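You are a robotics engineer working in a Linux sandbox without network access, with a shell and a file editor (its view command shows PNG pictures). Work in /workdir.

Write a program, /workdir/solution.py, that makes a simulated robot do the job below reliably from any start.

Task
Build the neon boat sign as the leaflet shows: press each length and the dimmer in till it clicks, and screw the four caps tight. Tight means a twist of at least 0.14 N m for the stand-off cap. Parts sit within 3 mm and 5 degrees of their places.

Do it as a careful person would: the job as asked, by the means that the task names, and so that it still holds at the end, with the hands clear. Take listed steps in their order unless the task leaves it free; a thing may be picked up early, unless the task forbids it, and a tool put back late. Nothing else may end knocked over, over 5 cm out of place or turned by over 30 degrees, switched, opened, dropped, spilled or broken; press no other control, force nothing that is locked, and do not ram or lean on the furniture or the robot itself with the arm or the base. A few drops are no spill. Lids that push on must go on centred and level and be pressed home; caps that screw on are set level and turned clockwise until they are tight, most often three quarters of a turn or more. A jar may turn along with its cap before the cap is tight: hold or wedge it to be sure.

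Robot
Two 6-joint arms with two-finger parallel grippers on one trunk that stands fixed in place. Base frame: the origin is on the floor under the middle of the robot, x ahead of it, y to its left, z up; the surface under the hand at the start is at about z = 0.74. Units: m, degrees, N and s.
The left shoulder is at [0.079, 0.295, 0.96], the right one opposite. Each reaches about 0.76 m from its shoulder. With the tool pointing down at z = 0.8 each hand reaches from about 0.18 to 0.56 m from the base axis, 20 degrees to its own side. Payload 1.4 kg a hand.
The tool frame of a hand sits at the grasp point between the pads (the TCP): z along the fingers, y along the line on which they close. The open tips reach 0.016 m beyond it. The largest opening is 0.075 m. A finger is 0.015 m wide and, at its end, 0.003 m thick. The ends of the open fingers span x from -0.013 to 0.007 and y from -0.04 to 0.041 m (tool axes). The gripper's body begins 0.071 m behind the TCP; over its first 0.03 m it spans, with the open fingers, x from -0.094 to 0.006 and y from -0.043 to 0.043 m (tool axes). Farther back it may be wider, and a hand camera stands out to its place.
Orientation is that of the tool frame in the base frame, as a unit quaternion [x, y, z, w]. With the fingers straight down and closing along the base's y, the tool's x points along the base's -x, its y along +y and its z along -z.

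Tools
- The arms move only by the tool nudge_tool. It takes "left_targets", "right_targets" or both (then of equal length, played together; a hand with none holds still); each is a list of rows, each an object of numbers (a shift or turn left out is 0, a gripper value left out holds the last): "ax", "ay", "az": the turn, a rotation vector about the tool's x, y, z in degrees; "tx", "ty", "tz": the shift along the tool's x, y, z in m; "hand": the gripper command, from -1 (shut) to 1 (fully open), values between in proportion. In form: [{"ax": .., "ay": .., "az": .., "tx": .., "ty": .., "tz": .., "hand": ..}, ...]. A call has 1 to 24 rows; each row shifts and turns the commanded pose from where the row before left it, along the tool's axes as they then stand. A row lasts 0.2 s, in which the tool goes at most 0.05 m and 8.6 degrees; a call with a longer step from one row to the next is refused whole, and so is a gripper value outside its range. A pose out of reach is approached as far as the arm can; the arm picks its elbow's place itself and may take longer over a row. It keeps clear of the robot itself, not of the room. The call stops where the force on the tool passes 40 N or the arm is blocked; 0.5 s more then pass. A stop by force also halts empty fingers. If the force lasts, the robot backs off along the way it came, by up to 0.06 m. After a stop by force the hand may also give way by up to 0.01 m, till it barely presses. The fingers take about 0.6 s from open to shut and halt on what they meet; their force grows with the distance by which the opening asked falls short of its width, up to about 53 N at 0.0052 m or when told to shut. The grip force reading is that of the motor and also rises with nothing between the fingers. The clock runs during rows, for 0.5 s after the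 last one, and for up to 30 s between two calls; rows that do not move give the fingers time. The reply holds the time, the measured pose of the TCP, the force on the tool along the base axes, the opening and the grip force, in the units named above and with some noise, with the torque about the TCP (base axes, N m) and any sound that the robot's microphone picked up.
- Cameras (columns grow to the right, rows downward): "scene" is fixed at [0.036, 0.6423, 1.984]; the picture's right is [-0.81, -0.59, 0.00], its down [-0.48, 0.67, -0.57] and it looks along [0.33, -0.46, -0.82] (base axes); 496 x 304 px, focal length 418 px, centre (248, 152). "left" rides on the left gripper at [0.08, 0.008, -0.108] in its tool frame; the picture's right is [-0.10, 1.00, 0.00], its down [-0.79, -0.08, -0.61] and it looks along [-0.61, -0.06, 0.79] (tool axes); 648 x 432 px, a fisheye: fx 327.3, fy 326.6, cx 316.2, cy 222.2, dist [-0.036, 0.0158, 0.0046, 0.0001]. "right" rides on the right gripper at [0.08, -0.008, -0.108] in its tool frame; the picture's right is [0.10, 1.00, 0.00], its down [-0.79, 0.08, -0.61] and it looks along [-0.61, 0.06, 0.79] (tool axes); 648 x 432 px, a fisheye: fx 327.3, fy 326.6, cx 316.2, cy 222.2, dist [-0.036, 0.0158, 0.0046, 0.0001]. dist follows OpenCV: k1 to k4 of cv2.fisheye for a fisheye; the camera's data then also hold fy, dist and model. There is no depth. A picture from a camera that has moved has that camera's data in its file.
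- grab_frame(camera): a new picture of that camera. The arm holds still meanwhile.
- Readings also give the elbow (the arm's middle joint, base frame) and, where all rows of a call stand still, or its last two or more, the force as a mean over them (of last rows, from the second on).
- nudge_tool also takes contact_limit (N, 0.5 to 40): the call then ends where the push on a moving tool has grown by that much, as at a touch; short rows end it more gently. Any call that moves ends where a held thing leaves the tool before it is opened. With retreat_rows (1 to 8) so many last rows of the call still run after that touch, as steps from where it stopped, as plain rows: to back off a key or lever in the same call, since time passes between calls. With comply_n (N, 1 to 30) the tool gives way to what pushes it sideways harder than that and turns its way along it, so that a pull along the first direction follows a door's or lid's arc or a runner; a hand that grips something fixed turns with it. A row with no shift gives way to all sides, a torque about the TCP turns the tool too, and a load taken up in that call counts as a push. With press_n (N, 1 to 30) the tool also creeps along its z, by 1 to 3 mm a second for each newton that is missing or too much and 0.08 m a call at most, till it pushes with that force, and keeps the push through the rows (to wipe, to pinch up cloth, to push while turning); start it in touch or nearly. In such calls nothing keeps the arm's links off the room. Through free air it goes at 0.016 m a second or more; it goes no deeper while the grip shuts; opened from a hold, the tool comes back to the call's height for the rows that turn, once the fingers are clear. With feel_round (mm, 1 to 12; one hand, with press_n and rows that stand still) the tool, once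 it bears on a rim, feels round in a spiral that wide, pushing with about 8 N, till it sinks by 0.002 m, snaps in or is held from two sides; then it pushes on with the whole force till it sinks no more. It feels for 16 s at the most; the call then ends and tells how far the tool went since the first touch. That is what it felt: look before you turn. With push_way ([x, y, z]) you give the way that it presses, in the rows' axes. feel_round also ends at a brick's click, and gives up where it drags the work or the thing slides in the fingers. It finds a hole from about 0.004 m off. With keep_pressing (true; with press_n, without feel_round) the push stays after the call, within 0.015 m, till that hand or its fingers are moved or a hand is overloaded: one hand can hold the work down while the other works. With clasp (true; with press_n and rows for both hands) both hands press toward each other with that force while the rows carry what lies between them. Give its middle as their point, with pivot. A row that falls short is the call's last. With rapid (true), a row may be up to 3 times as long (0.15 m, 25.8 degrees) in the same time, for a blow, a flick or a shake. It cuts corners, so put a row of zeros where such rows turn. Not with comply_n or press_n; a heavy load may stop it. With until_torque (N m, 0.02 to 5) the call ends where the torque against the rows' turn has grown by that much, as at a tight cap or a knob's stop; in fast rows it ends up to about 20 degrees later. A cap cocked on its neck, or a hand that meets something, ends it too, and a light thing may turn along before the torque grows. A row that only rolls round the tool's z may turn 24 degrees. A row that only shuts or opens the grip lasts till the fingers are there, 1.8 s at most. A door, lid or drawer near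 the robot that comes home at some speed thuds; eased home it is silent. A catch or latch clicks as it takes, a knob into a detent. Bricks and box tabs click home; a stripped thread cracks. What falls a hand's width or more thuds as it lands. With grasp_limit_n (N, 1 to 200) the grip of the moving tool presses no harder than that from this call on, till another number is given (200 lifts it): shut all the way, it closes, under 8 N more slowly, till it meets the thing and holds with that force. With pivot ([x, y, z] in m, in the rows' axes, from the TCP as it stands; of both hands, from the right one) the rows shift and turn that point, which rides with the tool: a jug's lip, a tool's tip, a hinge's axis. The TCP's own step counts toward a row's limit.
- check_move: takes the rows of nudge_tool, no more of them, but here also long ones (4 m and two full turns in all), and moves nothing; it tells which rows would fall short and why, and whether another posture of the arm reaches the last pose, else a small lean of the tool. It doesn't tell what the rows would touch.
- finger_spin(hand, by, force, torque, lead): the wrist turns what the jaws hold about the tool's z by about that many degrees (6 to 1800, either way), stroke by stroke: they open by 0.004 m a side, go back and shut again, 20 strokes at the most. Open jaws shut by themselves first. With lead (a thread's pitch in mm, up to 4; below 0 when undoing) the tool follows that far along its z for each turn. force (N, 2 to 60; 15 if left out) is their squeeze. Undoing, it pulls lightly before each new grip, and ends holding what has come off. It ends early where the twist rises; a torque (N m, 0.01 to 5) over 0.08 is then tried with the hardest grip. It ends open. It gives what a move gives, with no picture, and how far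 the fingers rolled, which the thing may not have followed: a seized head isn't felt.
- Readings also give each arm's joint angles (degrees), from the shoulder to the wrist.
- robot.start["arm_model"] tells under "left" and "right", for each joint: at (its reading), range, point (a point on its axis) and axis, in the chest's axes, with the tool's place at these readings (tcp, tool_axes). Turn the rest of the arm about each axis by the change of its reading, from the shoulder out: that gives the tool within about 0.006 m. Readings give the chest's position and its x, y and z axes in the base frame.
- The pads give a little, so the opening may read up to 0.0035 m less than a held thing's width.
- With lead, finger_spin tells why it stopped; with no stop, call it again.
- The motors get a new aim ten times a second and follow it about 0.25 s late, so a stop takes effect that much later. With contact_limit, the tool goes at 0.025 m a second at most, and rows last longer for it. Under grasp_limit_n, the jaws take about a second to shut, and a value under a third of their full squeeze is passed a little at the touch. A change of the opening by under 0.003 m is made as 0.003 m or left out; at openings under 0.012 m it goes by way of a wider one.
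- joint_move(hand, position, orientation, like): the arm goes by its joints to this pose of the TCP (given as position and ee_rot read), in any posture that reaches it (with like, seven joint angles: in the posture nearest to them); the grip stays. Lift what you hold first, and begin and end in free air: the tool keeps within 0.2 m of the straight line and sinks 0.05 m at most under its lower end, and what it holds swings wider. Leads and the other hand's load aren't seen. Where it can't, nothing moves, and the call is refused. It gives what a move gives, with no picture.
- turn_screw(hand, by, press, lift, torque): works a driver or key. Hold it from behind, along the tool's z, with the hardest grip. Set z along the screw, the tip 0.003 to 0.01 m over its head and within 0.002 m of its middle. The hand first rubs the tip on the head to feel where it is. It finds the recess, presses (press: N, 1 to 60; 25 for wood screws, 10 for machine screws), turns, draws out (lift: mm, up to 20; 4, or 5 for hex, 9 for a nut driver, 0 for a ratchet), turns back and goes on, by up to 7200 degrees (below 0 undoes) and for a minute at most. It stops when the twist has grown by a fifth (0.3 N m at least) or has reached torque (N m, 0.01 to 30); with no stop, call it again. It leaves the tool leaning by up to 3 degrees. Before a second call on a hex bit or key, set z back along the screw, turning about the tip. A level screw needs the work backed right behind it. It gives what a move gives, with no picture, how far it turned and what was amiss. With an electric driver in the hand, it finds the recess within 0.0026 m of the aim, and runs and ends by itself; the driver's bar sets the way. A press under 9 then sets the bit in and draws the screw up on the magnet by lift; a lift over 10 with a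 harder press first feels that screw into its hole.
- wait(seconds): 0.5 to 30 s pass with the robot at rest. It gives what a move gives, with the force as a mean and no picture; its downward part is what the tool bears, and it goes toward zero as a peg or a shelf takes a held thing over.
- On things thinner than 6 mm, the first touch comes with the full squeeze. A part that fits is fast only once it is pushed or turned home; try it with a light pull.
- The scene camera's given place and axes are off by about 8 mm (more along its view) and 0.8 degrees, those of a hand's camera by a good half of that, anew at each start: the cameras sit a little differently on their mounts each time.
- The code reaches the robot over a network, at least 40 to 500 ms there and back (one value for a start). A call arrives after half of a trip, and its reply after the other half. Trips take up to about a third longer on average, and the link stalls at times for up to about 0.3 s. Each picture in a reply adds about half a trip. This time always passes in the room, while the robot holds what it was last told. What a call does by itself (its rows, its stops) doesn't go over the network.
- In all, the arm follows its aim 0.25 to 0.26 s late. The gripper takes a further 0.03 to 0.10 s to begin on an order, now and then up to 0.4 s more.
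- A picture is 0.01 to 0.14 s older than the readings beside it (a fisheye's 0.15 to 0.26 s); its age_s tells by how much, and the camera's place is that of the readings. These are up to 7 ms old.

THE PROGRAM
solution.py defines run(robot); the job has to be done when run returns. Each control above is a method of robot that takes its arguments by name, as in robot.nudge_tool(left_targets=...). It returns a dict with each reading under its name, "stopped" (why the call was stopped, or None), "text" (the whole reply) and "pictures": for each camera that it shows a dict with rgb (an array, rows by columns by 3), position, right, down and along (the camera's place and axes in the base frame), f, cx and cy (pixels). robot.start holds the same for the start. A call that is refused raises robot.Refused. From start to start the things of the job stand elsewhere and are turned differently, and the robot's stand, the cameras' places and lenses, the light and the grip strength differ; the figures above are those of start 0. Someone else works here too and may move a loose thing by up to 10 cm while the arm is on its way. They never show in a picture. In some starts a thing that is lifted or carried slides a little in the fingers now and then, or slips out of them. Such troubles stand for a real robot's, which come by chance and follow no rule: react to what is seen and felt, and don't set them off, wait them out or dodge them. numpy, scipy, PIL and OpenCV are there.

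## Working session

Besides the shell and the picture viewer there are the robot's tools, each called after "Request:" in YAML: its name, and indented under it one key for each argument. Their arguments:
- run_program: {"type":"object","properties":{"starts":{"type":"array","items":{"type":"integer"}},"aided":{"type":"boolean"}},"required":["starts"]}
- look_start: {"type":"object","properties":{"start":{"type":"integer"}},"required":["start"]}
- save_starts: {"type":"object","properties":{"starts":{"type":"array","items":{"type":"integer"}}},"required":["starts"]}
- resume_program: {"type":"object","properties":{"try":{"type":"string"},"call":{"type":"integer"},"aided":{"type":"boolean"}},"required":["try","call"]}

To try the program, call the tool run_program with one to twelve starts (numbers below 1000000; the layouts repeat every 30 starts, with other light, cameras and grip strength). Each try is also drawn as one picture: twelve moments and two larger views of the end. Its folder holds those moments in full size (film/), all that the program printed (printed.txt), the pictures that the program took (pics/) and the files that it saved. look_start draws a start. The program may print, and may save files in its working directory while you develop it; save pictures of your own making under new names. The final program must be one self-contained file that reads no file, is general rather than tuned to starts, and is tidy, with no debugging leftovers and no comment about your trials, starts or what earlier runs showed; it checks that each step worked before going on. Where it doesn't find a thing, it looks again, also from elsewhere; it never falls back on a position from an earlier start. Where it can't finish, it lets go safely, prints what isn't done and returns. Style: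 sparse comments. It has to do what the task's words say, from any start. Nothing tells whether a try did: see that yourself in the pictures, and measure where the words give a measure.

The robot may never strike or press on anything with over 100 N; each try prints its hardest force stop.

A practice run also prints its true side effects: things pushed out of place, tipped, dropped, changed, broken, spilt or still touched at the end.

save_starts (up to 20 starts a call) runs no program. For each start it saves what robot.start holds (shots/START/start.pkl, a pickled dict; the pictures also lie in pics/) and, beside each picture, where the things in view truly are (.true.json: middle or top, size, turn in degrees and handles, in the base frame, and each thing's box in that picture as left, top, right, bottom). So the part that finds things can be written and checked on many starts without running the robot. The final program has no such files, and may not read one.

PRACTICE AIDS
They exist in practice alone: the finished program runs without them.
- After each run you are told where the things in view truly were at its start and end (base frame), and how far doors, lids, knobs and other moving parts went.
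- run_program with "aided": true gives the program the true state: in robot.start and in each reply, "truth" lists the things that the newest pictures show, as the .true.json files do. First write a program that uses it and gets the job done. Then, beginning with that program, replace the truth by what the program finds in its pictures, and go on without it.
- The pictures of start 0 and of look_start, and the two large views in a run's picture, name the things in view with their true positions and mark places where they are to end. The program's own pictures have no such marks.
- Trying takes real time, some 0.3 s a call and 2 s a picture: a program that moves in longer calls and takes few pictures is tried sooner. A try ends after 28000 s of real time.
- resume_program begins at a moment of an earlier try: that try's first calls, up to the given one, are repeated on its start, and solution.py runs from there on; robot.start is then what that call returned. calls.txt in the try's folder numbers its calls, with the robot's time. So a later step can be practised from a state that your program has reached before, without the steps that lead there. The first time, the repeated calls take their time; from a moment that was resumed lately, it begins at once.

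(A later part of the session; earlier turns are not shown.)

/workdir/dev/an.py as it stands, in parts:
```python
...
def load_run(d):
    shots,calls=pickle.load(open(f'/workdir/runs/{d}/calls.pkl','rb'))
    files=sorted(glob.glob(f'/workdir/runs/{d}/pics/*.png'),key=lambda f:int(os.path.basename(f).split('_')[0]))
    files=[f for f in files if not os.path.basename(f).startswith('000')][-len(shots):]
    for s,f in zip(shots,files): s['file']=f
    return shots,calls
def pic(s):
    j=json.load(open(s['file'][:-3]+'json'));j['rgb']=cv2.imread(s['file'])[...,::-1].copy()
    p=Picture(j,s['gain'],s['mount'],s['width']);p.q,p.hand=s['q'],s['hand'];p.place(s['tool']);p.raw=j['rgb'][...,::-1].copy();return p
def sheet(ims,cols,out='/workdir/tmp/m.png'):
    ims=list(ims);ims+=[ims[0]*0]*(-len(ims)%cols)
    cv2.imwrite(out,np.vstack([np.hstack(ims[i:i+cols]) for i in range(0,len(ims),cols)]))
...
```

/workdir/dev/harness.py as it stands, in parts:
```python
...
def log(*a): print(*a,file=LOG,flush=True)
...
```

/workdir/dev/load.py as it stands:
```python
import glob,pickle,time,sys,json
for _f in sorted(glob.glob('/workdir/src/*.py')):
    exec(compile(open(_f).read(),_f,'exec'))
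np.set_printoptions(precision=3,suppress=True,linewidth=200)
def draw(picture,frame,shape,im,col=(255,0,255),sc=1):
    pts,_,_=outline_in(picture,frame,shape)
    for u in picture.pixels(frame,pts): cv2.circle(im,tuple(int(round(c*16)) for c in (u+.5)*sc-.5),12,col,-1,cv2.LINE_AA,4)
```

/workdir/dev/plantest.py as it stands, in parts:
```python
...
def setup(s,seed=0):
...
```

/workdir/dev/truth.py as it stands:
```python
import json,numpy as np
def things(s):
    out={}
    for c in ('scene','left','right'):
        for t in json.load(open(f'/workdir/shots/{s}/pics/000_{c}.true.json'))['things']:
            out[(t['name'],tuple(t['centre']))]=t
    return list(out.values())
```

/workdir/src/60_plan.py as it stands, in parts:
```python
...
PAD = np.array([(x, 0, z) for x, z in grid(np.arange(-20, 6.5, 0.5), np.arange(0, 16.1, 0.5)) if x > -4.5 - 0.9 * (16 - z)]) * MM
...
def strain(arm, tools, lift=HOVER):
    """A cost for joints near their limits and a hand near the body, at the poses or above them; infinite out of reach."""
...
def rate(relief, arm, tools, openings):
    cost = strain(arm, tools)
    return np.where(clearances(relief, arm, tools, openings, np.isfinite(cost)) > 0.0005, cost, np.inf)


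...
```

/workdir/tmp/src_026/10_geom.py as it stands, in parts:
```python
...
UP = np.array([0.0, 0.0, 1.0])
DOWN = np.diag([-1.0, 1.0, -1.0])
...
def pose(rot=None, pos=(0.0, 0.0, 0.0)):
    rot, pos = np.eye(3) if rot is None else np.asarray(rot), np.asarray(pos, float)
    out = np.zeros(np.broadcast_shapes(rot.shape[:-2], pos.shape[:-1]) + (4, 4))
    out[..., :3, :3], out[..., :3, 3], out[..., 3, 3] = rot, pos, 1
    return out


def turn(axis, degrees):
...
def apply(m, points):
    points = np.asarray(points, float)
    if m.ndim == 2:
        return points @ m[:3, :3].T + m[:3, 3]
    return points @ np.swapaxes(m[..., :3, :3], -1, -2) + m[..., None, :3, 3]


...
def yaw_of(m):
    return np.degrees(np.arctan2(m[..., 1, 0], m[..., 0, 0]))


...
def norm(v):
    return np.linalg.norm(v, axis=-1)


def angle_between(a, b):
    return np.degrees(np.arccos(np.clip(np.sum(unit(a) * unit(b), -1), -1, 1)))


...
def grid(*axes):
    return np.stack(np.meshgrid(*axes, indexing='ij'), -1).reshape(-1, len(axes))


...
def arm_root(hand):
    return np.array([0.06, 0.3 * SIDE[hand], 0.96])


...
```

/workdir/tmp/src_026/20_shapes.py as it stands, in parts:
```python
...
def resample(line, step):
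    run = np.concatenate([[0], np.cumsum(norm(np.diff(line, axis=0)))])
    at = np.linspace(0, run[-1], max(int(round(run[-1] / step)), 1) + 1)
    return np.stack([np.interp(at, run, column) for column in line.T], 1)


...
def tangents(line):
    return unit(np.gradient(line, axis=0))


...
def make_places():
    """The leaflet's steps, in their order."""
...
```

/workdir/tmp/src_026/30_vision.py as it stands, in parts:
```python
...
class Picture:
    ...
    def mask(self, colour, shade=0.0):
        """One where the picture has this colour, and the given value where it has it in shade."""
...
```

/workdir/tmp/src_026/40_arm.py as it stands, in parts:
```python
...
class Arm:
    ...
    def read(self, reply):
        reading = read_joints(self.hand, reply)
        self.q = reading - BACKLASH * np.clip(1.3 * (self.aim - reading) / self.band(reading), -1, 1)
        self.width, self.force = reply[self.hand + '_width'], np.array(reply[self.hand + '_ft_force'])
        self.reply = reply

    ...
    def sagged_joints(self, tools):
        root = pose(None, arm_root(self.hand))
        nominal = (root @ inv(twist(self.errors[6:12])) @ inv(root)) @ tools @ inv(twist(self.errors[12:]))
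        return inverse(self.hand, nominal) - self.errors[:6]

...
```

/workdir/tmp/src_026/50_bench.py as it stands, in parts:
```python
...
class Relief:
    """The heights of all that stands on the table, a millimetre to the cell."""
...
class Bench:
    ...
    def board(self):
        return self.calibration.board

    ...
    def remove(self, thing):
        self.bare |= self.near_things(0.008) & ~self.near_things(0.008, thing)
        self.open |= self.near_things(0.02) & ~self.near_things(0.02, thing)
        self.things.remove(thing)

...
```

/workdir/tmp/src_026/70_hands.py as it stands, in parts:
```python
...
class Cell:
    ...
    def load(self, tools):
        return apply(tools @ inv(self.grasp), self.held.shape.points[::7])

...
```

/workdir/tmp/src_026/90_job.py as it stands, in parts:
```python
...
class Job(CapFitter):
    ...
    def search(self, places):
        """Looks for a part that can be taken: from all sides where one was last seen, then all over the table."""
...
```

Request:
run_program:
  starts: [11,17,4,16,22]
  aided: true

```text
start 11: the program ran to its end; ended at 144 s after 84 calls; force stops 0; side effects: none; picture: runs/028_start11/film.png
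truly, at the start (base frame, m): sign backboard middle [0.532, 0.013, 0.758], turned -93.0 degrees; neon wave middle [0.337, -0.063, 0.748], turned 98.0 degrees; neon wave middle [0.414, -0.366, 0.748], turned -168.0 degrees; neon hull middle [0.344, 0.318, 0.748], turned -72.0 degrees; neon deck line middle [0.595, 0.47, 0.746], turned -99.0 degrees; neon mast middle [0.391, 0.546, 0.746], turned 47.0 degrees; neon pennant middle [0.509, 0.419, 0.746], turned -112.0 degrees; neon mainsail middle [0.689, 0.314, 0.748], turned -60.0 degrees; neon jib middle [0.538, 0.315, 0.748], turned 92.0 degrees; neon sun middle [0.641, -0.235, 0.748], turned -173.0 degrees; neon horizon middle [0.361, -0.261, 0.746], turned -156.0 degrees; long neon gleam middle [0.338, 0.095, 0.746], turned -84.0 degrees; short neon gleam middle [0.449, 0.444, 0.746], turned -31.0 degrees; neon gull middle [0.55, -0.456, 0.748], turned 79.0 degrees; neon gull middle [0.6, -0.38, 0.748], turned -117.0 degrees; dimmer middle [0.433, 0.31, 0.75], turned -174.0 degrees
truly, at the end (base frame, m): sign backboard middle [0.532, 0.013, 0.758], turned -93.0 degrees; neon wave middle [0.337, -0.063, 0.748], turned 98.0 degrees; neon wave middle [0.414, -0.366, 0.748], turned -168.0 degrees; neon hull middle [0.344, 0.318, 0.748], turned -72.0 degrees; neon deck line middle [0.595, 0.47, 0.746], turned -99.0 degrees; neon mast middle [0.391, 0.546, 0.746], turned 47.0 degrees; neon pennant middle [0.509, 0.419, 0.746], turned -112.0 degrees; neon mainsail middle [0.689, 0.314, 0.748], turned -60.0 degrees; neon jib middle [0.538, 0.315, 0.748], turned 92.0 degrees; neon sun middle [0.641, -0.235, 0.748], turned -173.0 degrees; neon horizon middle [0.361, -0.261, 0.746], turned -156.0 degrees; long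 neon gleam middle [0.338, 0.095, 0.746], turned -84.0 degrees; short neon gleam middle [0.449, 0.444, 0.746], turned -31.0 degrees; neon gull middle [0.55, -0.456, 0.748], turned 79.0 degrees; neon gull middle [0.6, -0.38, 0.748], turned -117.0 degrees; dimmer middle [0.433, 0.31, 0.75], turned -174.0 degrees

start 17: the program ran to its end; ended at 157 s after 86 calls; force stops 0; side effects: none; picture: runs/028_start17/film.png
truly, at the start (base frame, m): sign backboard middle [0.509, -0.038, 0.758], turned -89.0 degrees; neon wave middle [0.318, -0.305, 0.748], turned -90.0 degrees; neon wave middle [0.383, -0.335, 0.748], turned -79.0 degrees; neon hull middle [0.339, 0.254, 0.748], turned -91.0 degrees; neon deck line middle [0.712, 0.185, 0.746], turned -117.0 degrees; neon mast middle [0.404, 0.28, 0.748], turned 19.0 degrees; neon pennant middle [0.396, 0.419, 0.746], turned 157.0 degrees; neon mainsail middle [0.543, 0.219, 0.748], turned -12.0 degrees; neon jib middle [0.589, 0.431, 0.748], turned 94.0 degrees; neon sun middle [0.615, -0.337, 0.748], turned -56.0 degrees; neon horizon middle [0.707, -0.46, 0.746], turned 121.0 degrees; long neon gleam middle [0.461, 0.437, 0.746], turned -60.0 degrees; short neon gleam middle [0.539, 0.356, 0.746], turned 49.0 degrees; neon gull middle [0.418, -0.557, 0.748], turned -135.0 degrees; neon gull middle [0.474, -0.428, 0.748], turned 61.0 degrees; dimmer middle [0.481, 0.335, 0.75], turned -176.0 degrees
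truly, at the end (base frame, m): sign backboard middle [0.509, -0.038, 0.758], turned -89.0 degrees; neon wave middle [0.318, -0.305, 0.748], turned -90.0 degrees; neon wave middle [0.383, -0.335, 0.748], turned -79.0 degrees; neon hull middle [0.339, 0.254, 0.748], turned -91.0 degrees; neon deck line middle [0.712, 0.185, 0.746], turned -117.0 degrees; neon mast middle [0.404, 0.28, 0.748], turned 19.0 degrees; neon pennant middle [0.396, 0.419, 0.746], turned 157.0 degrees; neon mainsail middle [0.543, 0.219, 0.748], turned -12.0 degrees; neon jib middle [0.589, 0.431, 0.748], turned 94.0 degrees; neon sun middle [0.615, -0.337, 0.748], turned -56.0 degrees; neon horizon middle [0.707, -0.46, 0.746], turned 121.0 degrees; long neon gleam middle [0.461, 0.437, 0.746], turned -60.0 degrees; short neon gleam middle [0.539, 0.356, 0.746], turned 49.0 degrees; neon gull middle [0.418, -0.557, 0.748], turned -135.0 degrees; neon gull middle [0.474, -0.428, 0.748], turned 61.0 degrees; dimmer middle [0.481, 0.335, 0.75], turned -176.0 degrees

start 4: the program ran to its end; ended at 144 s after 85 calls; force stops 0; side effects: none; picture: runs/028_start4/film.png
truly, at the start (base frame, m): sign backboard middle [0.499, -0.045, 0.758], turned -92.0 degrees; neon wave middle [0.326, -0.534, 0.748], turned 94.0 degrees; neon wave middle [0.358, -0.364, 0.748], turned -55.0 degrees; neon hull middle [0.343, 0.287, 0.748], turned -83.0 degrees; neon deck line middle [0.508, 0.257, 0.746], turned 81.0 degrees; neon mast middle [0.404, 0.236, 0.748], turned 2.0 degrees; neon pennant middle [0.402, 0.423, 0.746], turned 83.0 degrees; neon mainsail middle [0.607, 0.462, 0.748], turned -36.0 degrees; neon jib middle [0.642, 0.233, 0.748], turned -10.0 degrees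; neon sun middle [0.722, -0.385, 0.748], turned -69.0 degrees; neon horizon middle [0.542, -0.493, 0.746], turned 179.0 degrees; long neon gleam middle [0.511, 0.422, 0.746], turned 106.0 degrees; short neon gleam middle [0.325, 0.464, 0.746], turned 143.0 degrees; neon gull middle [0.311, -0.177, 0.748], turned -66.0 degrees; neon gull middle [0.423, -0.571, 0.748], turned -137.0 degrees; dimmer middle [0.449, 0.483, 0.75], turned -49.0 degrees
truly, at the end (base frame, m): sign backboard middle [0.499, -0.045, 0.758], turned -92.0 degrees; neon wave middle [0.326, -0.534, 0.748], turned 94.0 degrees; neon wave middle [0.358, -0.364, 0.748], turned -55.0 degrees; neon hull middle [0.343, 0.287, 0.748], turned -83.0 degrees; neon deck line middle [0.508, 0.257, 0.746], turned 81.0 degrees; neon mast middle [0.404, 0.236, 0.748], turned 2.0 degrees; neon pennant middle [0.402, 0.423, 0.746], turned 83.0 degrees; neon mainsail middle [0.607, 0.462, 0.748], turned -36.0 degrees; neon jib middle [0.642, 0.233, 0.748], turned -10.0 degrees; neon sun middle [0.722, -0.385, 0.748], turned -69.0 degrees; neon horizon middle [0.542, -0.493, 0.746], turned 179.0 degrees; long neon gleam middle [0.511, 0.422, 0.746], turned 106.0 degrees; short neon gleam middle [0.325, 0.464, 0.746], turned 143.0 degrees; neon gull middle [0.311, -0.177, 0.748], turned -66.0 degrees; neon gull middle [0.423, -0.571, 0.748], turned -137.0 degrees; dimmer middle [0.449, 0.483, 0.75], turned -49.0 degrees

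start 16: the program ran to its end; ended at 117 s after 67 calls; force stops 0; side effects: none; picture: runs/028_start16/film.png
truly, at the start (base frame, m): sign backboard middle [0.507, -0.169, 0.758], turned -83.0 degrees; neon wave middle [0.308, -0.404, 0.748], turned 79.0 degrees; neon wave middle [0.564, -0.489, 0.748], turned 90.0 degrees; neon hull middle [0.352, 0.136, 0.748], turned -88.0 degrees; neon deck line middle [0.477, 0.147, 0.748], turned -84.0 degrees; neon mast middle [0.537, 0.38, 0.746], turned 80.0 degrees; neon pennant middle [0.424, 0.062, 0.746], turned -33.0 degrees; neon mainsail middle [0.571, 0.101, 0.748], turned -65.0 degrees; neon jib middle [0.539, 0.26, 0.748], turned 101.0 degrees; neon sun middle [0.473, -0.705, 0.748], turned 47.0 degrees; neon horizon middle [0.438, -0.525, 0.746], turned 102.0 degrees; long neon gleam middle [0.72, 0.138, 0.746], turned -23.0 degrees; short neon gleam middle [0.337, 0.262, 0.746], turned -3.0 degrees; neon gull middle [0.657, -0.504, 0.748], turned -46.0 degrees; neon gull middle [0.628, -0.648, 0.748], turned -35.0 degrees; dimmer middle [0.432, 0.262, 0.75], turned 131.0 degrees
truly, at the end (base frame, m): sign backboard middle [0.507, -0.169, 0.758], turned -83.0 degrees; neon wave middle [0.308, -0.404, 0.748], turned 79.0 degrees; neon wave middle [0.564, -0.489, 0.748], turned 90.0 degrees; neon hull middle [0.352, 0.136, 0.748], turned -88.0 degrees; neon deck line middle [0.477, 0.147, 0.748], turned -84.0 degrees; neon mast middle [0.537, 0.38, 0.746], turned 80.0 degrees; neon pennant middle [0.424, 0.062, 0.746], turned -33.0 degrees; neon mainsail middle [0.571, 0.101, 0.748], turned -65.0 degrees; neon jib middle [0.539, 0.26, 0.748], turned 101.0 degrees; neon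 sun middle [0.473, -0.705, 0.748], turned 47.0 degrees; neon horizon middle [0.438, -0.525, 0.746], turned 102.0 degrees; long neon gleam middle [0.72, 0.138, 0.746], turned -23.0 degrees; neon gull middle [0.657, -0.504, 0.748], turned -46.0 degrees; neon gull middle [0.628, -0.648, 0.748], turned -35.0 degrees; dimmer middle [0.432, 0.262, 0.75], turned 131.0 degrees; stand-off cap middle [0.467, -0.4, 0.746], turned -15.0 degrees

start 22: the program ran to its end; ended at 120 s after 64 calls; force stops 0; side effects: none; picture: runs/028_start22/film.png
truly, at the start (base frame, m): sign backboard middle [0.514, -0.169, 0.758], turned -91.0 degrees; neon wave middle [0.328, -0.461, 0.748], turned -101.0 degrees; neon wave middle [0.607, -0.603, 0.748], turned -81.0 degrees; neon hull middle [0.394, 0.185, 0.748], turned -100.0 degrees; neon deck line middle [0.46, 0.113, 0.748], turned -83.0 degrees; neon mast middle [0.462, 0.332, 0.746], turned -173.0 degrees; neon pennant middle [0.739, 0.147, 0.746], turned -131.0 degrees; neon mainsail middle [0.544, 0.122, 0.748], turned -90.0 degrees; neon jib middle [0.649, 0.333, 0.748], turned 179.0 degrees; neon sun middle [0.451, -0.454, 0.748], turned -120.0 degrees; neon horizon middle [0.686, -0.481, 0.746], turned -5.0 degrees; long neon gleam middle [0.657, 0.156, 0.746], turned 4.0 degrees; short neon gleam middle [0.401, 0.325, 0.746], turned 74.0 degrees; neon gull middle [0.421, -0.712, 0.748], turned -137.0 degrees; neon gull middle [0.402, -0.555, 0.748], turned 2.0 degrees; dimmer middle [0.555, 0.263, 0.75], turned 32.0 degrees
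truly, at the end (base frame, m): sign backboard middle [0.487, -0.18, 0.758], turned -96.0 degrees; neon wave middle [0.328, -0.461, 0.748], turned -101.0 degrees; neon wave middle [0.607, -0.603, 0.748], turned -81.0 degrees; neon hull middle [0.394, 0.185, 0.748], turned -100.0 degrees; neon deck line middle [0.46, 0.113, 0.748], turned -83.0 degrees; neon mast middle [0.462, 0.332, 0.746], turned -173.0 degrees; neon mainsail middle [0.544, 0.122, 0.748], turned -90.0 degrees; neon jib middle [0.649, 0.333, 0.748], turned 179.0 degrees; neon sun middle [0.451, -0.454, 0.748], turned -120.0 degrees; neon horizon middle [0.686, -0.481, 0.746], turned -5.0 degrees; long neon gleam middle [0.657, 0.156, 0.746], turned 4.0 degrees; neon gull middle [0.421, -0.712, 0.748], turned -137.0 degrees; neon gull middle [0.402, -0.555, 0.748], turned 2.0 degrees; dimmer middle [0.555, 0.263, 0.75], turned 32.0 degrees; stand-off cap middle [0.337, -0.592, 0.746], turned -87.0 degrees; stand-off cap middle [0.566, -0.447, 0.746], turned -35.0 degrees
```

```bash
cd /workdir; for s in 11 17 4 16 22; do echo == $s; awk '/^board/{f=1} f' runs/028_start$s/log.txt | grep -v -E "^ *board |^spot|^END" | sed 's/the commanded pose is now the measured one//;s/ dq \[[^]]*\]//;s/ t [0-9.]*$//;s/  */ /g' | cut -c1-190; done
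```

```text
== 11
MODE {} touch F [ 0.4 -1.2 4. ] q [-25.72 74.78 -49.02 27.83 1.76 -1.25]
 F 8 [ 4.5 -3.2 7.9] M [0.01, 0.07, -0.03] lead [0.07 3.55 1.94 5.27 0.08 0.07] dp [-1.22 -0.34 -0.98]
 #60 nudge_tool: stopped in row 5 (right hand): the arm was blocked (hand on something outside); 
TROUBLE stopped in row 5 (right hand): the arm was blocked (hand on something outside); F [ 0.6 -1.1 1.9]
MODE {'press_n': 1} touch F [-0.1 -0.4 4.8] q [-25.72 74.7 -48.67 27.07 1.48 -0.84]
 F 8 [-6.1 2.2 10.3] M [-0.07, -0.08, 0.03] lead [-0.01 3.42 1.99 5.47 0.04 0.21] dp [-0.72 0.42 -1.98]
 #70 nudge_tool: stopped in row 5 (right hand): the arm was blocked (hand on something outside); 
TROUBLE stopped in row 5 (right hand): the arm was blocked (hand on something outside); F [-0.5 -0.4 2.5]
MODE {'contact_limit': 40.0} touch F [-2.1 -0.3 4.6] q [-25.8 74.71 -48.78 27.48 1.92 -0.94]
 F 8 [ 1.3 -1. 8.5] M [-0.01, 0.01, 0.02] lead [-0.08 3.52 1.94 5.43 0.12 0.07] dp [-0.27 0.75 -1.03]
 #80 nudge_tool: stopped in row 5 (right hand): the arm was blocked (hand on something outside); 
TROUBLE stopped in row 5 (right hand): the arm was blocked (hand on something outside); F [ 1.6 -1.1 2. ]
== 17
MODE {'comply_n': 30.0} touch F [-7.7 5.2 4.6] q [-30.44 73.27 -46.29 24.94 -1.08 -2.13]
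 F 8 [ 7.3 -4.7 8.4] M [0.06, 0.06, 0.01] lead [0.05 3.38 2.23 5.38 0.28 0.01] dp [-0.64 -0.71 -0.91]
 #60 nudge_tool: stopped in row 5 (right hand): the arm was blocked (hand on something outside); 
TROUBLE stopped in row 5 (right hand): the arm was blocked (hand on something outside); F [-3.3 2.3 3.4]
MODE {'press_n': 1} touch F [-7.3 4.4 3.3] q [-30.78 72.27 -43.78 22.36 0.81 -1.74]
 F 8 [ 2.2 -0.7 10.1] M [0.07, 0.09, 0.07] lead [ 0. 3.27 2.29 5.59 -0.09 -0.07] dp [-0.26 0.23 -1.96]
 #71 nudge_tool: stopped in row 5 (right hand): the arm was blocked (hand on something outside); 
TROUBLE stopped in row 5 (right hand): the arm was blocked (hand on something outside); F [-3.4 1.4 3.9]
MODE {'until_torque': 5.0} touch F [0.8 0.6 4.7] q [-30.86 73. -45.29 23.08 0.8 -2.13]
 F 8 [ 1.4 -0.1 6.8] M [0.02, 0.05, -0.04] lead [ 0.1 3.4 2.16 5.59 -0.08 -0.05] dp [-1.05 -0.55 -1.51]
 #82 nudge_tool: stopped in row 5 (right hand): the arm was blocked (hand on something outside); 
TROUBLE stopped in row 5 (right hand): the arm was blocked (hand on something outside); F [-5.2 1.3 2.5]
== 4
MODE {'rapid': True} touch F [-8.5 2.8 4.4] q [-20.59 76.81 -53.9 28.9 -2.2 -1.26]
 F 8 [-5.2 2.2 7.4] M [-0.06, -0.05, -0.06] lead [0.1 3.25 2.37 4.81 0.25 0.11] dp [-1.07 -0.86 -1.66]
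 #60 nudge_tool: stopped in row 5 (right hand): the arm was blocked (hand on something outside); 
TROUBLE stopped in row 5 (right hand): the arm was blocked (hand on something outside); F [-5.8 2.1 3.1]
MODE {'jump': 1} touch F [ 1.3 -0.2 4.4] q [-21.47 78.64 -57.31 29.49 1.25 -0.25]
 F 8 [ 6.7 -2.9 9.6] M [-0.02, 0.1, 0.02] lead [-0.08 3.24 2.48 4.95 -0.04 -0.03] dp [-0.46 0.67 -1.76]
 F 16 [ 2.3 -1. 13.6] M [0.02, 0.01, -0.01] lead [ 0.01 6.64 4.31 10. -0.15 -0.13] dp [-3.34 0.5 -5.67]
 F 24 [ 6.1 -2.6 22.2] M [0.01, 0.02, 0.02] lead [ 0.1 9.83 6.19 15.16 -0.23 -0.21] dp [ -6.37 0.32 -11.25]
MODE {'comply_n': 30.0} touch F [-7.3 3.1 3.8] q [-21.26 76.86 -53.42 26.96 0.88 -0.13]
 F 8 [-4.3 0.3 8.5] M [-0.02, -0.05, -0.01] lead [ 0.07 3.29 2.37 5.13 -0.08 -0. ] dp [-0.84 -0.75 -1.63]
 #81 nudge_tool: stopped in row 5 (right hand): the arm was blocked (hand on something outside); 
TROUBLE stopped in row 5 (right hand): the arm was blocked (hand on something outside); F [-6.4 1.9 3.2]
== 16
 drag at [ 496.1 -171.3 784.07] F [10.3 0.9 2.8] miss [-20.85 0.22 -0.19 -0.29 4.84 0.21]
 drag at [ 479.49 -171.87 783.94] F [9.1 1.8 1.1] miss [-24.23 0.8 -0.07 -0.03 5.74 0.36]
 drag at [ 460.62 -172.93 783.97] F [ 9.5 -0.6 2. ] miss [-25.36 1.86 -0.1 0.4 5.83 0.53]
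 drag at [ 440.98 -176.3 783.73] F [10.7 -0.2 2.3] miss [-25.72 5.23 0.15 0.93 6.11 1.18]
BOARD now [ 0.5 -0.17] -82.9281328539224
== 22
w 0.0053
 drag at [ 397.78 -327.12 784.31] F [ 8.6 2.1 -0.5] miss [-22.23 -0.14 -0.91 0.35 4.66 -0.02]
 drag at [ 388.12 -326.55 784.29] F [ 9.8 3.6 -3.6] miss [-37.56 -0.72 -0.89 0.36 8.18 0.05]
 drag at [ 369.94 -326.17 784.42] F [10.3 2.9 -2.7] miss [-44.38 -1.1 -1.02 0.1 9.83 -0.07]
 drag at [ 351.98 -325.92 784.69] F [ 9.9 4.6 -3.6] miss [-46.43 -1.35 -1.29 -0.06 10.48 -0.2 ]
BOARD now [ 0.49 -0.18] -96.5246066554869
```

```bash
cd /workdir; cat > tmp/blk.py <<'E'
exec(open('/workdir/dev/an.py').read())
import collections
for d in sorted(glob.glob('runs/02[4-8]_*/calls.pkl')):
    shots,calls=pickle.load(open(d,'rb'));last=0
    for n,name,k,r in calls:
        t=r.get('time_s',last);dt=t-last;last=t
        if name=='nudge_tool' and r['stopped'] and 'blocked' in r['stopped']:
            rows=k.get('left_targets') or k.get('right_targets')
            print(d[5:16].strip('/c'),n,re.search(r'row (\d+)',r['stopped']).group(1)+'/%d'%len(rows),'%.1fs'%dt,end=' | ')
print()
st=collections.defaultdict(list)
for f in sorted(glob.glob('runs/02[0-6]_*/log.txt')):
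    prev=0;name=None
    for l in open(f):
        m=re.match(r' +push (\d+) of.*F \[ *(\S+) +(\S+) +(\S+?) *\].* (True|False)',l)
        if l.startswith(('MOVE','TOP')): name=l.split()[1];prev=0
        if m:
            if m[5]=='True': st[name].append('%.0f-%.0f'%(prev,float(m[4])))
            prev=float(m[4])
for k,v in st.items(): print(k,' '.join(v))
E
python3 tmp/blk.py
```

```text
026_start11 355 3/3 2.1s | 026_start11 365 5/5 4.3s | 026_start11 377 5/5 2.5s | 026_start11 388 5/5 2.5s | 026_start11 472 3/3 2.2s | 026_start11 797 3/3 2.0s | 026_start11 810 5/5 2.5s | 026_start11 820 3/3 2.1s | 026_start11 829 5/5 2.5s | 026_start11 841 4/4 2.3s | 026_start11 855 3/3 2.1s | 026_start17 250 3/3 2.3s | 026_start17 267 3/3 2.3s | 026_start17 277 4/4 2.4s | 026_start17 290 4/4 2.5s | 026_start17 300 5/5 2.7s | 026_start17 315 3/3 2.2s | 026_start17 326 5/5 2.7s | 026_start20 279 4/4 2.3s | 026_start5 297 3/3 2.2s | 026_start5 531 3/3 2.1s | 026_start5 579 3/7 1.5s | 026_start5 1023 4/4 4.9s | 026_start8 1198 3/3 1.8s | 026_start8 1415 3/3 2.0s | 026_start8 1439 3/3 2.0s | 028_start11 60 5/5 2.1s | 028_start11 70 5/5 2.0s | 028_start11 80 5/5 4.3s | 028_start17 60 5/5 2.2s | 028_start17 71 5/5 2.3s | 028_start17 82 5/5 2.3s | 028_start4 60 5/5 2.2s | 028_start4 81 5/5 2.2s | 
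wave 11-18 8-16 12-19 14-20 15-22 10-17 13-18 9-17 0-9 10-18 19-26 9-17 10-20 12-20 20-26 10-18 12-18 11-19 10-21 9-17 11-19 10-18 20-27 0-10 22-28 12-20
mast 22-29 25-31 0-10 0-11 20-28 0-9 22-29 20-29 20-28 0-12 0-12 14-20 21-27
jib 16-24 24-29 24-31 18-24 0-10 18-26 12-18 20-28 19-29 20-28 8-17 11-22 19-27 13-18 20-27
horizon 22-30 16-24 17-24 9-19 19-26 12-19 12-20 0-11 13-22 19-27 0-12 9-20
sun 14-20 24-30 12-20 18-23 12-20 21-28 13-23 13-21 0-11 20-28 20-26 20-28 12-20 18-27 19-26
long 14-22 0-10 0-9 18-27 11-20 0-13 11-21 19-27 13-20 10-20
short 10-16 16-23 0-9 11-19 9-21 0-10 12-21 12-20 10-17 13-23 20-27
gull 14-22 14-22 24-31 17-23 22-28 13-21 11-19 19-25 13-21 20-27 12-21 15-20 18-25 10-18 0-10 11-19 19-28 19-27 9-19 19-28
dimmer 18-23 15-23 17-25 16-24 19-28 9-20 20-27 14-20 19-26 14-22 20-28
hull 19-26 23-31 18-25 21-28 13-20 0-12 11-20 10-19 0-10 19-27 18-26 11-19 20-28 11-19 10-22
deck 15-24 18-24 11-20 0-12 21-29 19-26 18-24 11-20 19-29 10-17 12-22
mainsail 10-17 15-22 9-18 26-31 27-29 10-15 21-28 20-28 20-27 20-27 33-35 32-36
pennant 10-18 0-8 12-21 0-15 19-26 11-21 0-12
```

```bash
cd /workdir; awk '/^MOVE deck/{f=1} /^MOVE mast/{f=0} f' runs/026_start17/log.txt | sed 's/  */ /g' | grep -v ways | cut -c1-170 | head -34; echo; awk '/^MOVE dimmer/{f=1} /^MOVE cap/{f=0} f' runs/026_start26/log.txt | sed 's/  */ /g' | grep -v -E "ways|search" | cut -c1-170 | head -24
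```

```text
MOVE deck line left cost 20.1 carry [0.37 0.5 ] from [0.71 0.18 0.74] to [-0.06 -0.04] hold [-37.18 -8.25 22.76] tilt 45 t 301.9 call 132
 spot 45 deck line 64 0.96 sd 1.3 [ 0.68 0.97 -0.72 -0. -0. -0.74]
 ADRIFT [-0.06 1.34 -2.56 0.89 0.79 -0.7 ]
 close 57 0.90 [-0.94 2.33 -1.09 0.01 -0.1 -0.01] open 0.03267136103677465 z -1.8
 grip miss [ 4.15 -1.19 0.51 0.95 -0.91 0.37]
TROUBLE the fingers have missed the deck line 
MOVE deck line left cost 20.3 carry [0.37 0.5 ] from [0.71 0.18 0.74] to [-0.06 -0.04] hold [45.78 -7.92 23.39] tilt 38 t 332.8 call 145
 spot 47 deck line 67 1.00 sd 2.3 [ 0.89 4.44 -0.4 0. -0.01 -4.73]
 close 44 0.98 [ 0.15 0.98 -0.18 0. -0.04 -0.28] open 0.03267136103677465 z -0.6
 grip miss [-0.15 0.31 -0.12 1.84 0.04 0.59]
TROUBLE the fingers have missed the deck line 
MOVE deck line left cost 21.8 carry [0.37 0.5 ] from [0.72 0.18 0.74] to [-0.06 -0.04] hold [45.78 -7.92 23.39] tilt 38 t 353.6 call 154
 spot 49 deck line 67 1.00 sd 2.1 [ 0.76 2.06 0.11 -0. 0.01 2.83]
 ADRIFT [ 0.13 0.81 -3.39 0.73 -0.12 0.03]
 close 1 0.02 [ 0.96 0.76 -0. -0. 0. 0.25] open 0.03267136103677465 z 0.1
TROUBLE the deck line has moved 
MOVE deck line left cost 24.2 carry [0.37 0.5 ] from [0.72 0.18 0.74] to [-0.06 -0.04] hold [ 8.4 -9.04 24.09] tilt 45 t 363.9 call 158
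 ADRIFT [ 0.13 -0. 2.65 0.38 -0.28 -0.14]
 spot 51 deck line 63 0.94 sd 1.8 [ 2.43 -6.58 -5.27 -0.02 -0.03 0.64]
 close 1 0.02 [-1.23 -0.31 0. 0. -0. -0.05] open 0.040475030388128 z -5.3
TROUBLE the deck line has moved 
MOVE deck line left cost 22.3 carry [0.37 0.5 ] from [0.71 0.18 0.74] to [-0.06 -0.04] hold [33.78 -7.92 23.39] tilt 38 t 382.4 call 167
 spot 53 deck line 67 1.00 sd 2.0 [-2.31 7.78 0.61 -0. 0.02 -0.73]
 ADRIFT [ 0.07 3.91 -8.95 3.73 0.65 -0.6 ]
 close 63 1.00 [ 0.4 -1.48 -1.71 -0. -0.08 0.2 ] open 0.03267136103677465 z -1.1
 grip miss [ 0.35 0.02 1. 1.76 -0.19 0.27]
TROUBLE the fingers have missed the deck line 
MOVE deck line left cost 25.4 carry [0.37 0.5 ] from [0.72 0.18 0.74] to [-0.06 -0.04] hold [38.89 -9.38 23.42] tilt 50 t 411.0 call 180
 spot 55 deck line 64 0.96 sd 1.3 [-5.93 3.77 -0.09 -0.02 -0.03 -2.84]
 close 0 0.00 [0. 0. 0. 0. 0. 0.] open 0.040475030388128 z -0.1
TROUBLE the deck line has moved 
MOVE deck line left cost 26.7 carry [0.32 0.05] from [0.72 0.18 0.74] to [-0.06 -0.04] hold [20.4 -9.04 24.09] tilt 45 t 424.3 call 185
 spot 57 deck line 65 0.97 sd 1.9 [ 3.63 -0.24 0.55 -0.02 0.06 -0.57]
 close 49 0.83 [-0.42 1.81 0.46 -0.05 0.14 0.21] open 0.040475030388128 z 1.0

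MOVE dimmer left cost 17.5 carry [0.61 0.14] from [0.65 0.02 0.77] to [-0.15 0.06] hold [-13.62 8.6 25.56] tilt 38 t 1984.7 call 801
 spot 236 dimmer 5 0.11 sd 6.4 [ 2.76 0.49 -0.15 0.25 0.01 1.7 ]
TROUBLE the dimmer does not lie where it was seen 
MOVE dimmer right cost 10.7 carry [0.49 0.14] from [0.65 0.02 0.77] to [-0.15 0.06] hold [-25.25 4.75 23.13] tilt 48 t 2314.8 call 883
 spot 266 dimmer 33 0.75 sd 6.7 [ 6.29 0.92 -10.1 2.33 -3.06 -1.18]
TROUBLE the dimmer has moved 
MOVE dimmer right cost 12.1 carry [0.49 0.14] from [0.65 0.02 0.76] to [-0.15 0.06] hold [-25.25 4.75 23.13] tilt 48 t 2612.4 call 959
 spot 296 dimmer 31 0.70 sd 7.1 [ 1.67 2.91 -9.86 0.92 -1.48 -2.38]
 close 53 0.60 [18.82 -4.56 -8.83 3.81 -2.42 2.48] open 0.03920198457574854 z 3.2
 grip miss [-7.56 -1.58 -4.98 -2.89 3.76 0.4 ]
TROUBLE the fingers have missed the dimmer 
MOVE dimmer left cost 15.4 carry [0.61 0.14] from [0.67 0.05 0.74] to [-0.15 0.06] hold [24.31 5.64 22.49] tilt 50 t 2668.4 call 977
 spot 300 dimmer 43 0.98 sd 4.4 [ 3.67 0.3 0.43 0. -0.05 1.75]
 close 38 0.86 [-0.09 -0.65 0.09 -0.01 -0.14 -1.84] open 0.034999999999999996 z 0.5
 grip miss [-1. -2.75 -0.29 0.97 0.72 0.3 ]
TROUBLE the fingers have missed the dimmer 
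MOVE dimmer left cost 16.3 carry [0.61 0.14] from [0.67 0.05 0.74] to [-0.15 0.06] hold [28.31 5.64 22.49] tilt 50 t 2697.9 call 989
 spot 302 dimmer 7 0.16 sd 5.4 [-1.33 -6.4 0.54 0. 0.01 -7.46]
TROUBLE the dimmer does not lie where it was seen 
Traceback (most recent call last):
 File "solution.py", line 2326, in run
 try: f(robot)
 ~^^^^^^^
 File "solution.py", line 2355, in run
```

```bash
cd /workdir; cat > tmp/v2.py <<'E'
exec(open('/workdir/dev/an.py').read())
ims=[]
for a in sys.argv[1:]:
    d,ns=a.split(':');shots,_=load_run(d)
    for n in ns.split(','):
        im=cv2.resize(cv2.imread(shots[int(n)]['file']),None,fx=.62,fy=.62,interpolation=cv2.INTER_AREA)[::-1,::-1].copy();cv2.putText(im,d[4:]+' '+n,(4,14),0,.5,(0,255,255),1);ims.append(im)
sheet(ims,3)
E
python3 tmp/v2.py 026_start17:47,48,50,52,57,58 026_start26:236,300,301; grep THINGS runs/026_start26/log.txt | cut -c1-700
```

```text
THINGS [('short gleam', [0.423, 0.363]), ('deck line', [0.549, 0.432]), ('jib', [0.548, 0.265]), ('long gleam', [0.715, 0.26]), ('mast', [0.454, 0.206]), ('mainsail', [0.555, 0.137]), ('pennant', [0.327, 0.021]), ('gull', [0.366, -0.582]), ('gull', [0.355, -0.472]), ('cap', [0.667, -0.245]), ('cap', [0.552, -0.598]), ('cap', [0.607, -0.564]), ('cap', [0.6, -0.384]), ('horizon', [0.681, -0.404]), ('wave', [0.516, -0.387]), ('sun', [0.412, -0.366]), ('wave', [0.325, -0.133]), ('hull', [0.361, 0.182])] board [ 0.5 -0.1] -90
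```

View /workdir/tmp/m.png

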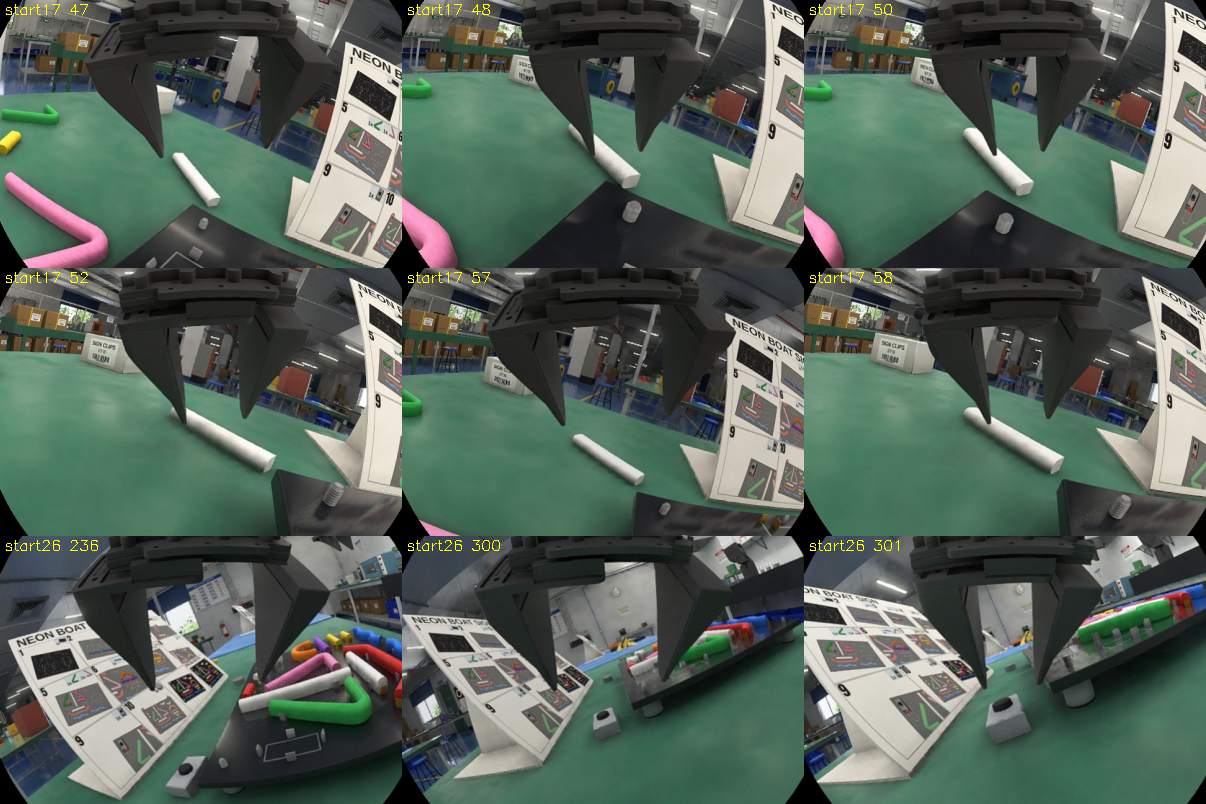

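```bash
cd /workdir; cat > tmp/v3.py <<'E'
exec(open('/workdir/dev/an.py').read())
shots,calls=load_run('026_start17');sh={p.shape.name:p.shape for p in make_places()}
for n in (48,50,52,56,58):
    p=pic(shots[n]);t=[x for x in (shots[n]['truth'] or []) if 'deck' in x['name']]
    m=p.mask('grey')*p.clear;u=p.hsv[100:260,250:420][m[100:260,250:420]>0]
    im=p.raw[...,::-1].astype(float);b=im[150:260,250:420];w=b[b.min(-1)>150]
    print(n,p.q,'gain',shots[n]['gain'],'white',p.mask('white')[150:260,250:420].sum(),np.median(w,0),[(x['centre'],x['yaw']) for x in t],'F',shots[n]['force'])
    print('   call',[(c[0],c[1],c[3].get('stopped'),c[3].get('left_width'),c[3].get('left_grip_force')) for c in calls if shots[n]['call']-1<=c[0]<=shots[n]['call']+5 and c[1]!='grab_frame'])
E
python3 tmp/v3.py
```

```text
48 [-12.74  76.25 -56.17  35.27   9.73 -44.12] gain [1.03 1.09 1.07] white 2173.0 [233. 229. 220.] [([0.716, 0.183, 0.746], -121.0)] F [-12.1   3.6   0.6]
   call [(148, 'nudge_tool', None, 0.0318, 0.1), (150, 'nudge_tool', None, 0.0318, 0.1), (151, 'nudge_tool', None, 0.0, 44.2), (152, 'nudge_tool', None, 0.008, 0.1), (153, 'nudge_tool', None, 0.008, 0.7), (154, 'nudge_tool', None, 0.008, 0.0)]
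50 [-13.32  80.6  -67.83  41.21  10.39 -45.83] gain [0.97 1.05 1.03] white 2350.0 [242. 240. 232.] [([0.718, 0.181, 0.746], -119.0)] F [0.3 0.4 0.8]
   call [(157, 'nudge_tool', None, 0.0318, 0.0), (159, 'joint_move', None, 0.0318, 0.0), (160, 'nudge_tool', None, 0.0749, 0.0), (162, 'joint_move', None, 0.0749, 0.0), (163, 'nudge_tool', None, 0.0406, 0.1)]
52 [ -9.32  70.99 -41.63  18.38   4.39 -31.83] gain [0.97 1.05 1.03] white 1941.0 [234. 231. 221.] [([0.718, 0.181, 0.746], -119.0)] F [-15.1   2.4   1.7]
   call [(163, 'nudge_tool', None, 0.0406, 0.1), (165, 'nudge_tool', None, 0.0486, 0.0), (166, 'nudge_tool', None, 0.0486, 0.1), (167, 'nudge_tool', None, 0.0486, 0.0), (168, 'nudge_tool', None, 0.0745, 0.1)]
56 [ -8.45  83.32 -67.71  41.21 -37.32  67.75] gain [1.09 1.13 1.13] white 11449.0 [194. 190. 179.] [([0.724, 0.18, 0.746], -122.0)] F [-5.6  0.5  2.1]
   call [(183, 'nudge_tool', None, 0.0403, 0.0), (185, 'nudge_tool', None, 0.0479, 0.0), (186, 'nudge_tool', None, 0.0749, 0.0), (188, 'nudge_tool', None, 0.0403, 0.1)]
58 [ -9.63  73.46 -47.96  22.17   2.01 -29.24] gain [1.01 1.08 1.07] white 2054.0 [227. 225. 216.] [([0.724, 0.18, 0.746], -122.0)] F [-14.4   3.7   2.1]
   call [(188, 'nudge_tool', None, 0.0403, 0.1), (190, 'nudge_tool', None, 0.0403, 0.1), (191, 'nudge_tool', None, 0.0, 37.7), (192, 'nudge_tool', None, 0.008, 0.2), (193, 'nudge_tool', None, 0.008, 0.1), (194, 'nudge_tool', None, 0.008, 0.1)]
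```

```bash
cd /workdir; cat > tmp/far.py <<'E'
exec(open('/workdir/dev/plantest.py').read().split("if __name__")[0])
def gr(shape,skews,rolls,end=False,pitches=(-15,0,12,24,30,36,41,45,49,52)):
    line=resample(shape.line,.002);picks=np.unique(np.linspace(2,len(line)-3,min(len(line)-4,15)).round().astype(int))
    sites,heads=line[picks],np.degrees(np.arctan2(*tangents(line)[picks,1::-1].T));w=shape.width
    if end: sites,heads,w=np.zeros((1,3)),np.array([90.]),2*line[-1,0]
    i,about,pitch,roll,skew=grid(range(len(sites)),(0,180),pitches,rolls,skews).T;i=i.astype(int);s=np.radians(abs(skew));sl=np.sin(np.radians(abs(roll)))
    span=(w+(.011+.007*(pitch>30))*np.sin(s))/np.cos(s);op=span+.008/np.cos(s)
    tip=np.maximum(.0025,.0012+((op-span)/2+.0027)*sl);bite=shape.height-tip-span*sl
    mid={}
    for a in pitches:
        pad=PAD@(turn(1,-a)@DOWN).T;mid[a]=pad[pad[:,2]<pad[:,2].min()+.0065,0].mean(),pad[:,2].min()
    ahead,low=np.array([mid[a] for a in pitch]).T;rise=(tip+span/2*sl-.007)/np.cos(np.radians(roll))-low
    T=pose(turn(2,heads[i]),sites[i]+.007*UP)@pose(turn(2,skew)@turn(0,roll))@pose(turn(2,about))@pose(turn(1,-pitch)@DOWN,np.c_[-ahead,0*rise,rise])
    room=np.minimum(picks,len(line)-1-picks)[i]*.002
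    ok=(bite>.004)&(op<.075)&(end|(room>span/2*np.sin(s)+.003))
    return T[ok],np.ceil(op[ok]*500)/500
for s in range(30):
    bench,arms=setup(s);out=[]
    for place in bench.places:
        th=[t for t in bench.things if t.shape.upright is place.shape];th=min(th,key=lambda t:norm(t.pose[:3,3]-(bench.board@place.seat)[:3,3]))
        if place.shape.name=='cap': break
        R=Relief(bench)
        def best(*a,**k):
            T,op=gr(th.shape,*a,**k);return min(rate(R,arm,th.pose@T,op).min() for arm in arms)
        a=best((0,-16,16,-30,30),(0,))
        if a>2.5:
            c=apply(th.pose,th.shape.centre);arm=min(arms,key=lambda a:norm(c[:2]-arm_root(a.hand)[:2]));v=(c-arm_root(arm.hand))[:2]
            ang=abs((yaw_of(th.pose)-np.degrees(np.arctan2(v[1],v[0]))+90)%180-90)
            out.append('%s%s d%.0f a%.0f A%.1f r10:%.1f s44:%.1f s54:%.1f%s'%(place.shape.name[:7],'_'*(th.shape is not th.shape.upright),norm(v)*1000,ang,a,best((0,-16,16,-30,30),(-10,10,-15,15)),best((-44,44,-37,37),(0,-7,7)),best((-54,54),(0,)),' end:%.1f'%best((0,-10,10),(0,-5,5),True) if th.shape.radius<.03 and place.shape.name!='gull' else ''))
        bench.things.remove(th);place.state='seated'
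    if out: print(s,' | '.join(out),flush=True)
E
OMP_NUM_THREADS=1 python3 tmp/far.py
```

```text
0 wave d606 a84 Ainf r10:0.1 s44:0.1 s54:0.2Traceback (most recent call last):
  File "/workdir/tmp/far.py", line 18, in <module>
    bench,arms=setup(s);out=[]
               ~~~~~^^^
  File "<string>", line 5, in setup
TypeError: 'Relief' object is not callable
```

```bash
cd /workdir; sed -i 's/R=Relief(bench)/RL=Relief(bench)/;s/rate(R,arm/rate(RL,arm/' tmp/far.py; OMP_NUM_THREADS=1 python3 tmp/far.py
```

```text
0 wave d606 a84 Ainf r10:0.1 s44:0.1 s54:0.2Traceback (most recent call last):
  File "/workdir/tmp/far.py", line 29, in <module>
    out.append('%s%s d%.0f a%.0f A%.1f r10:%.1f s44:%.1f s54:%.1f%s'%(place.shape.name[:7],'_'*(th.shape is not th.shape.upright),norm(v)*1000,ang,a,best((0,-16,16,-30,30),(-10,10,-15,15)),best((-44,44,-37,37),(0,-7,7)),best((-54,54),(0,)),' end:%.1f'%best((0,-10,10),(0,-5,5),True) if th.shape.radius<.03 and place.shape.name!='gull' else ''))
                                                                                                                                                                                                                            ~~~~^^^^^^^^^^^^^^^
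  File "/workdir/tmp/far.py", line 24, in best
    T,op=gr(th.shape,*a,**k);return min(rate(RL,arm,th.pose@T,op).min() for arm in arms)
                                    ~~~^^^^^^^^^^^^^^^^^^^^^^^^^^^^^^^^^^^^^^^^^^^^^^^^^
  File "/workdir/tmp/far.py", line 24, in <genexpr>
    T,op=gr(th.shape,*a,**k);return min(rate(RL,arm,th.pose@T,op).min() for arm in arms)
                                        ~~~~~~~~~~~~~~~~~~~~~~~~~~~~~^^
    return umr_minimum(a, axis, None, out, keepdims, initial, where)
ValueError: zero-size array to reduction operation minimum which has no identity
```

```bash
cd /workdir; sed -i 's/th.pose@T,op).min() for/th.pose@T,op).min(initial=np.inf) for/' tmp/far.py; OMP_NUM_THREADS=1 python3 tmp/far.py | sed 's/inf/-/g'
```

```text
0 wave d606 a84 A- r10:0.1 s44:0.1 s54:0.2
1 hull d217 a48 A- r10:5.0 s44:11.0 s54:- | pennant_ d158 a66 A6.8 r10:2.4 s44:1.5 s54:- end:2.5
8 mast_ d296 a40 A16.1 r10:5.0 s44:14.1 s54:- | gull d660 a84 A- r10:0.0 s44:- s54:0.1
9 pennant_ d283 a72 A11.8 r10:5.1 s44:- s54:- end:-
14 wave d155 a88 A- r10:5.9 s44:8.6 s54:3.4 | gull d225 a64 A3.3 r10:0.1 s44:0.1 s54:0.1
15 sun d720 a85 A- r10:1.2 s44:- s54:-
17 deck li_ d662 a73 A- r10:- s44:1.8 s54:0.9
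19 horizon_ d706 a55 A- r10:0.8 s44:0.1 s54:2.0
20 sun d698 a12 A- r10:0.0 s44:- s54:-
21 gull d281 a89 A4.7 r10:1.3 s44:4.9 s54:-
22 pennant_ d696 a62 A- r10:- s44:- s54:- end:-
23 wave d204 a47 A- r10:8.6 s44:16.1 s54:-
24 wave d204 a50 A5.2 r10:0.0 s44:0.6 s54:3.0
26 long gl_ d654 a88 A- r10:- s44:0.1 s54:0.6 | dimmer d651 a71 A- r10:- s44:- s54:- end:0.4
28 mast_ d160 a85 A14.5 r10:6.2 s44:5.3 s54:-
```

```bash
cd /workdir; cat > tmp/far2.py <<'E'
exec(open('/workdir/tmp/far.py').read().split("for s in range(30)")[0])
bench,arms=setup(22);th=[t for t in bench.things if t.shape.name=='pennant'][0]
for t in list(bench.things):
    if t.shape.name in('wave','hull','deck line','mast'): bench.things.remove(t)
for p in bench.places[:5]: p.state='seated'
for rem in (None,'long gleam'):
    bench.things=[t for t in bench.things if t.shape.name!=rem];RL=Relief(bench)
    for nm,a,k in (('30',((0,-16,16,-30,30),(0,-7,7,-14,14)),{}),('44',((-37,37,-44,44),(0,-7,7,-14,14)),{}),('50',((-50,50),(0,-7,7)),{}),('end',((0,-8,8,-14,14),(0,-5,5),True),{})):
        T,op=gr(th.shape,*a,pitches=(36,41,45,47,49,51,53,55,57,60));W=th.pose@T
        if not len(T): print(nm,'none');continue
        st=strain(arms[0],W);c=rate(RL,arms[0],W,op);i=c.argmin();print(rem,nm,len(T),'strain',st.min(),'rate',c.min(),arms[0].sagged_joints(W[i]),'tilt',angle_between(W[i,:3,2],-UP),op[i])
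E
OMP_NUM_THREADS=1 python3 tmp/far2.py; grep THINGS runs/026_start22/log.txt | cut -c1-600; python3 tmp/v2.py 026_start22:2,3
```

```text
None 30 5180 strain 0.15023973638363972 rate inf [ -7.091     nan     nan     nan -29.289 129.767] tilt 36.0 0.024
None 44 720 strain 0.012897318951168111 rate inf [-10.298     nan     nan     nan -13.005 161.729] tilt 36.0 0.044
50 none
None end 300 strain 0.004641356617481964 rate 1.8822809584895563 [-11.325  83.498 -58.342  15.017  -9.143  13.658] tilt 51.17633592600715 0.05
long gleam 30 5180 strain 0.15023973638363972 rate inf [ -7.091     nan     nan     nan -29.289 129.767] tilt 36.0 0.024
long gleam 44 720 strain 0.012897318951168111 rate inf [-10.298     nan     nan     nan -13.005 161.729] tilt 36.0 0.044
50 none
long gleam end 300 strain 0.004641356617481964 rate 1.8822809584895563 [-11.325  83.498 -58.342  15.017  -9.143  13.658] tilt 51.17633592600715 0.05
THINGS [('short gleam', [0.405, 0.326]), ('jib', [0.654, 0.332]), ('dimmer', [0.558, 0.264]), ('mast', [0.464, 0.333]), ('hull', [0.398, 0.186]), ('deck line', [0.462, 0.113]), ('mainsail', [0.548, 0.121]), ('pennant', [0.739, 0.147]), ('long gleam', [0.659, 0.155]), ('wave', [0.328, -0.46]), ('cap', [0.335, -0.59]), ('gull', [0.42, -0.712]), ('cap', [0.431, -0.611]), ('cap', [0.513, -0.575]), ('cap', [0.564, -0.448]), ('wave', [0.607, -0.603]), ('gull', [0.402, -0.554]), ('sun', [0.45, -0.453])] board [ 0.52 -0.17] -91
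```

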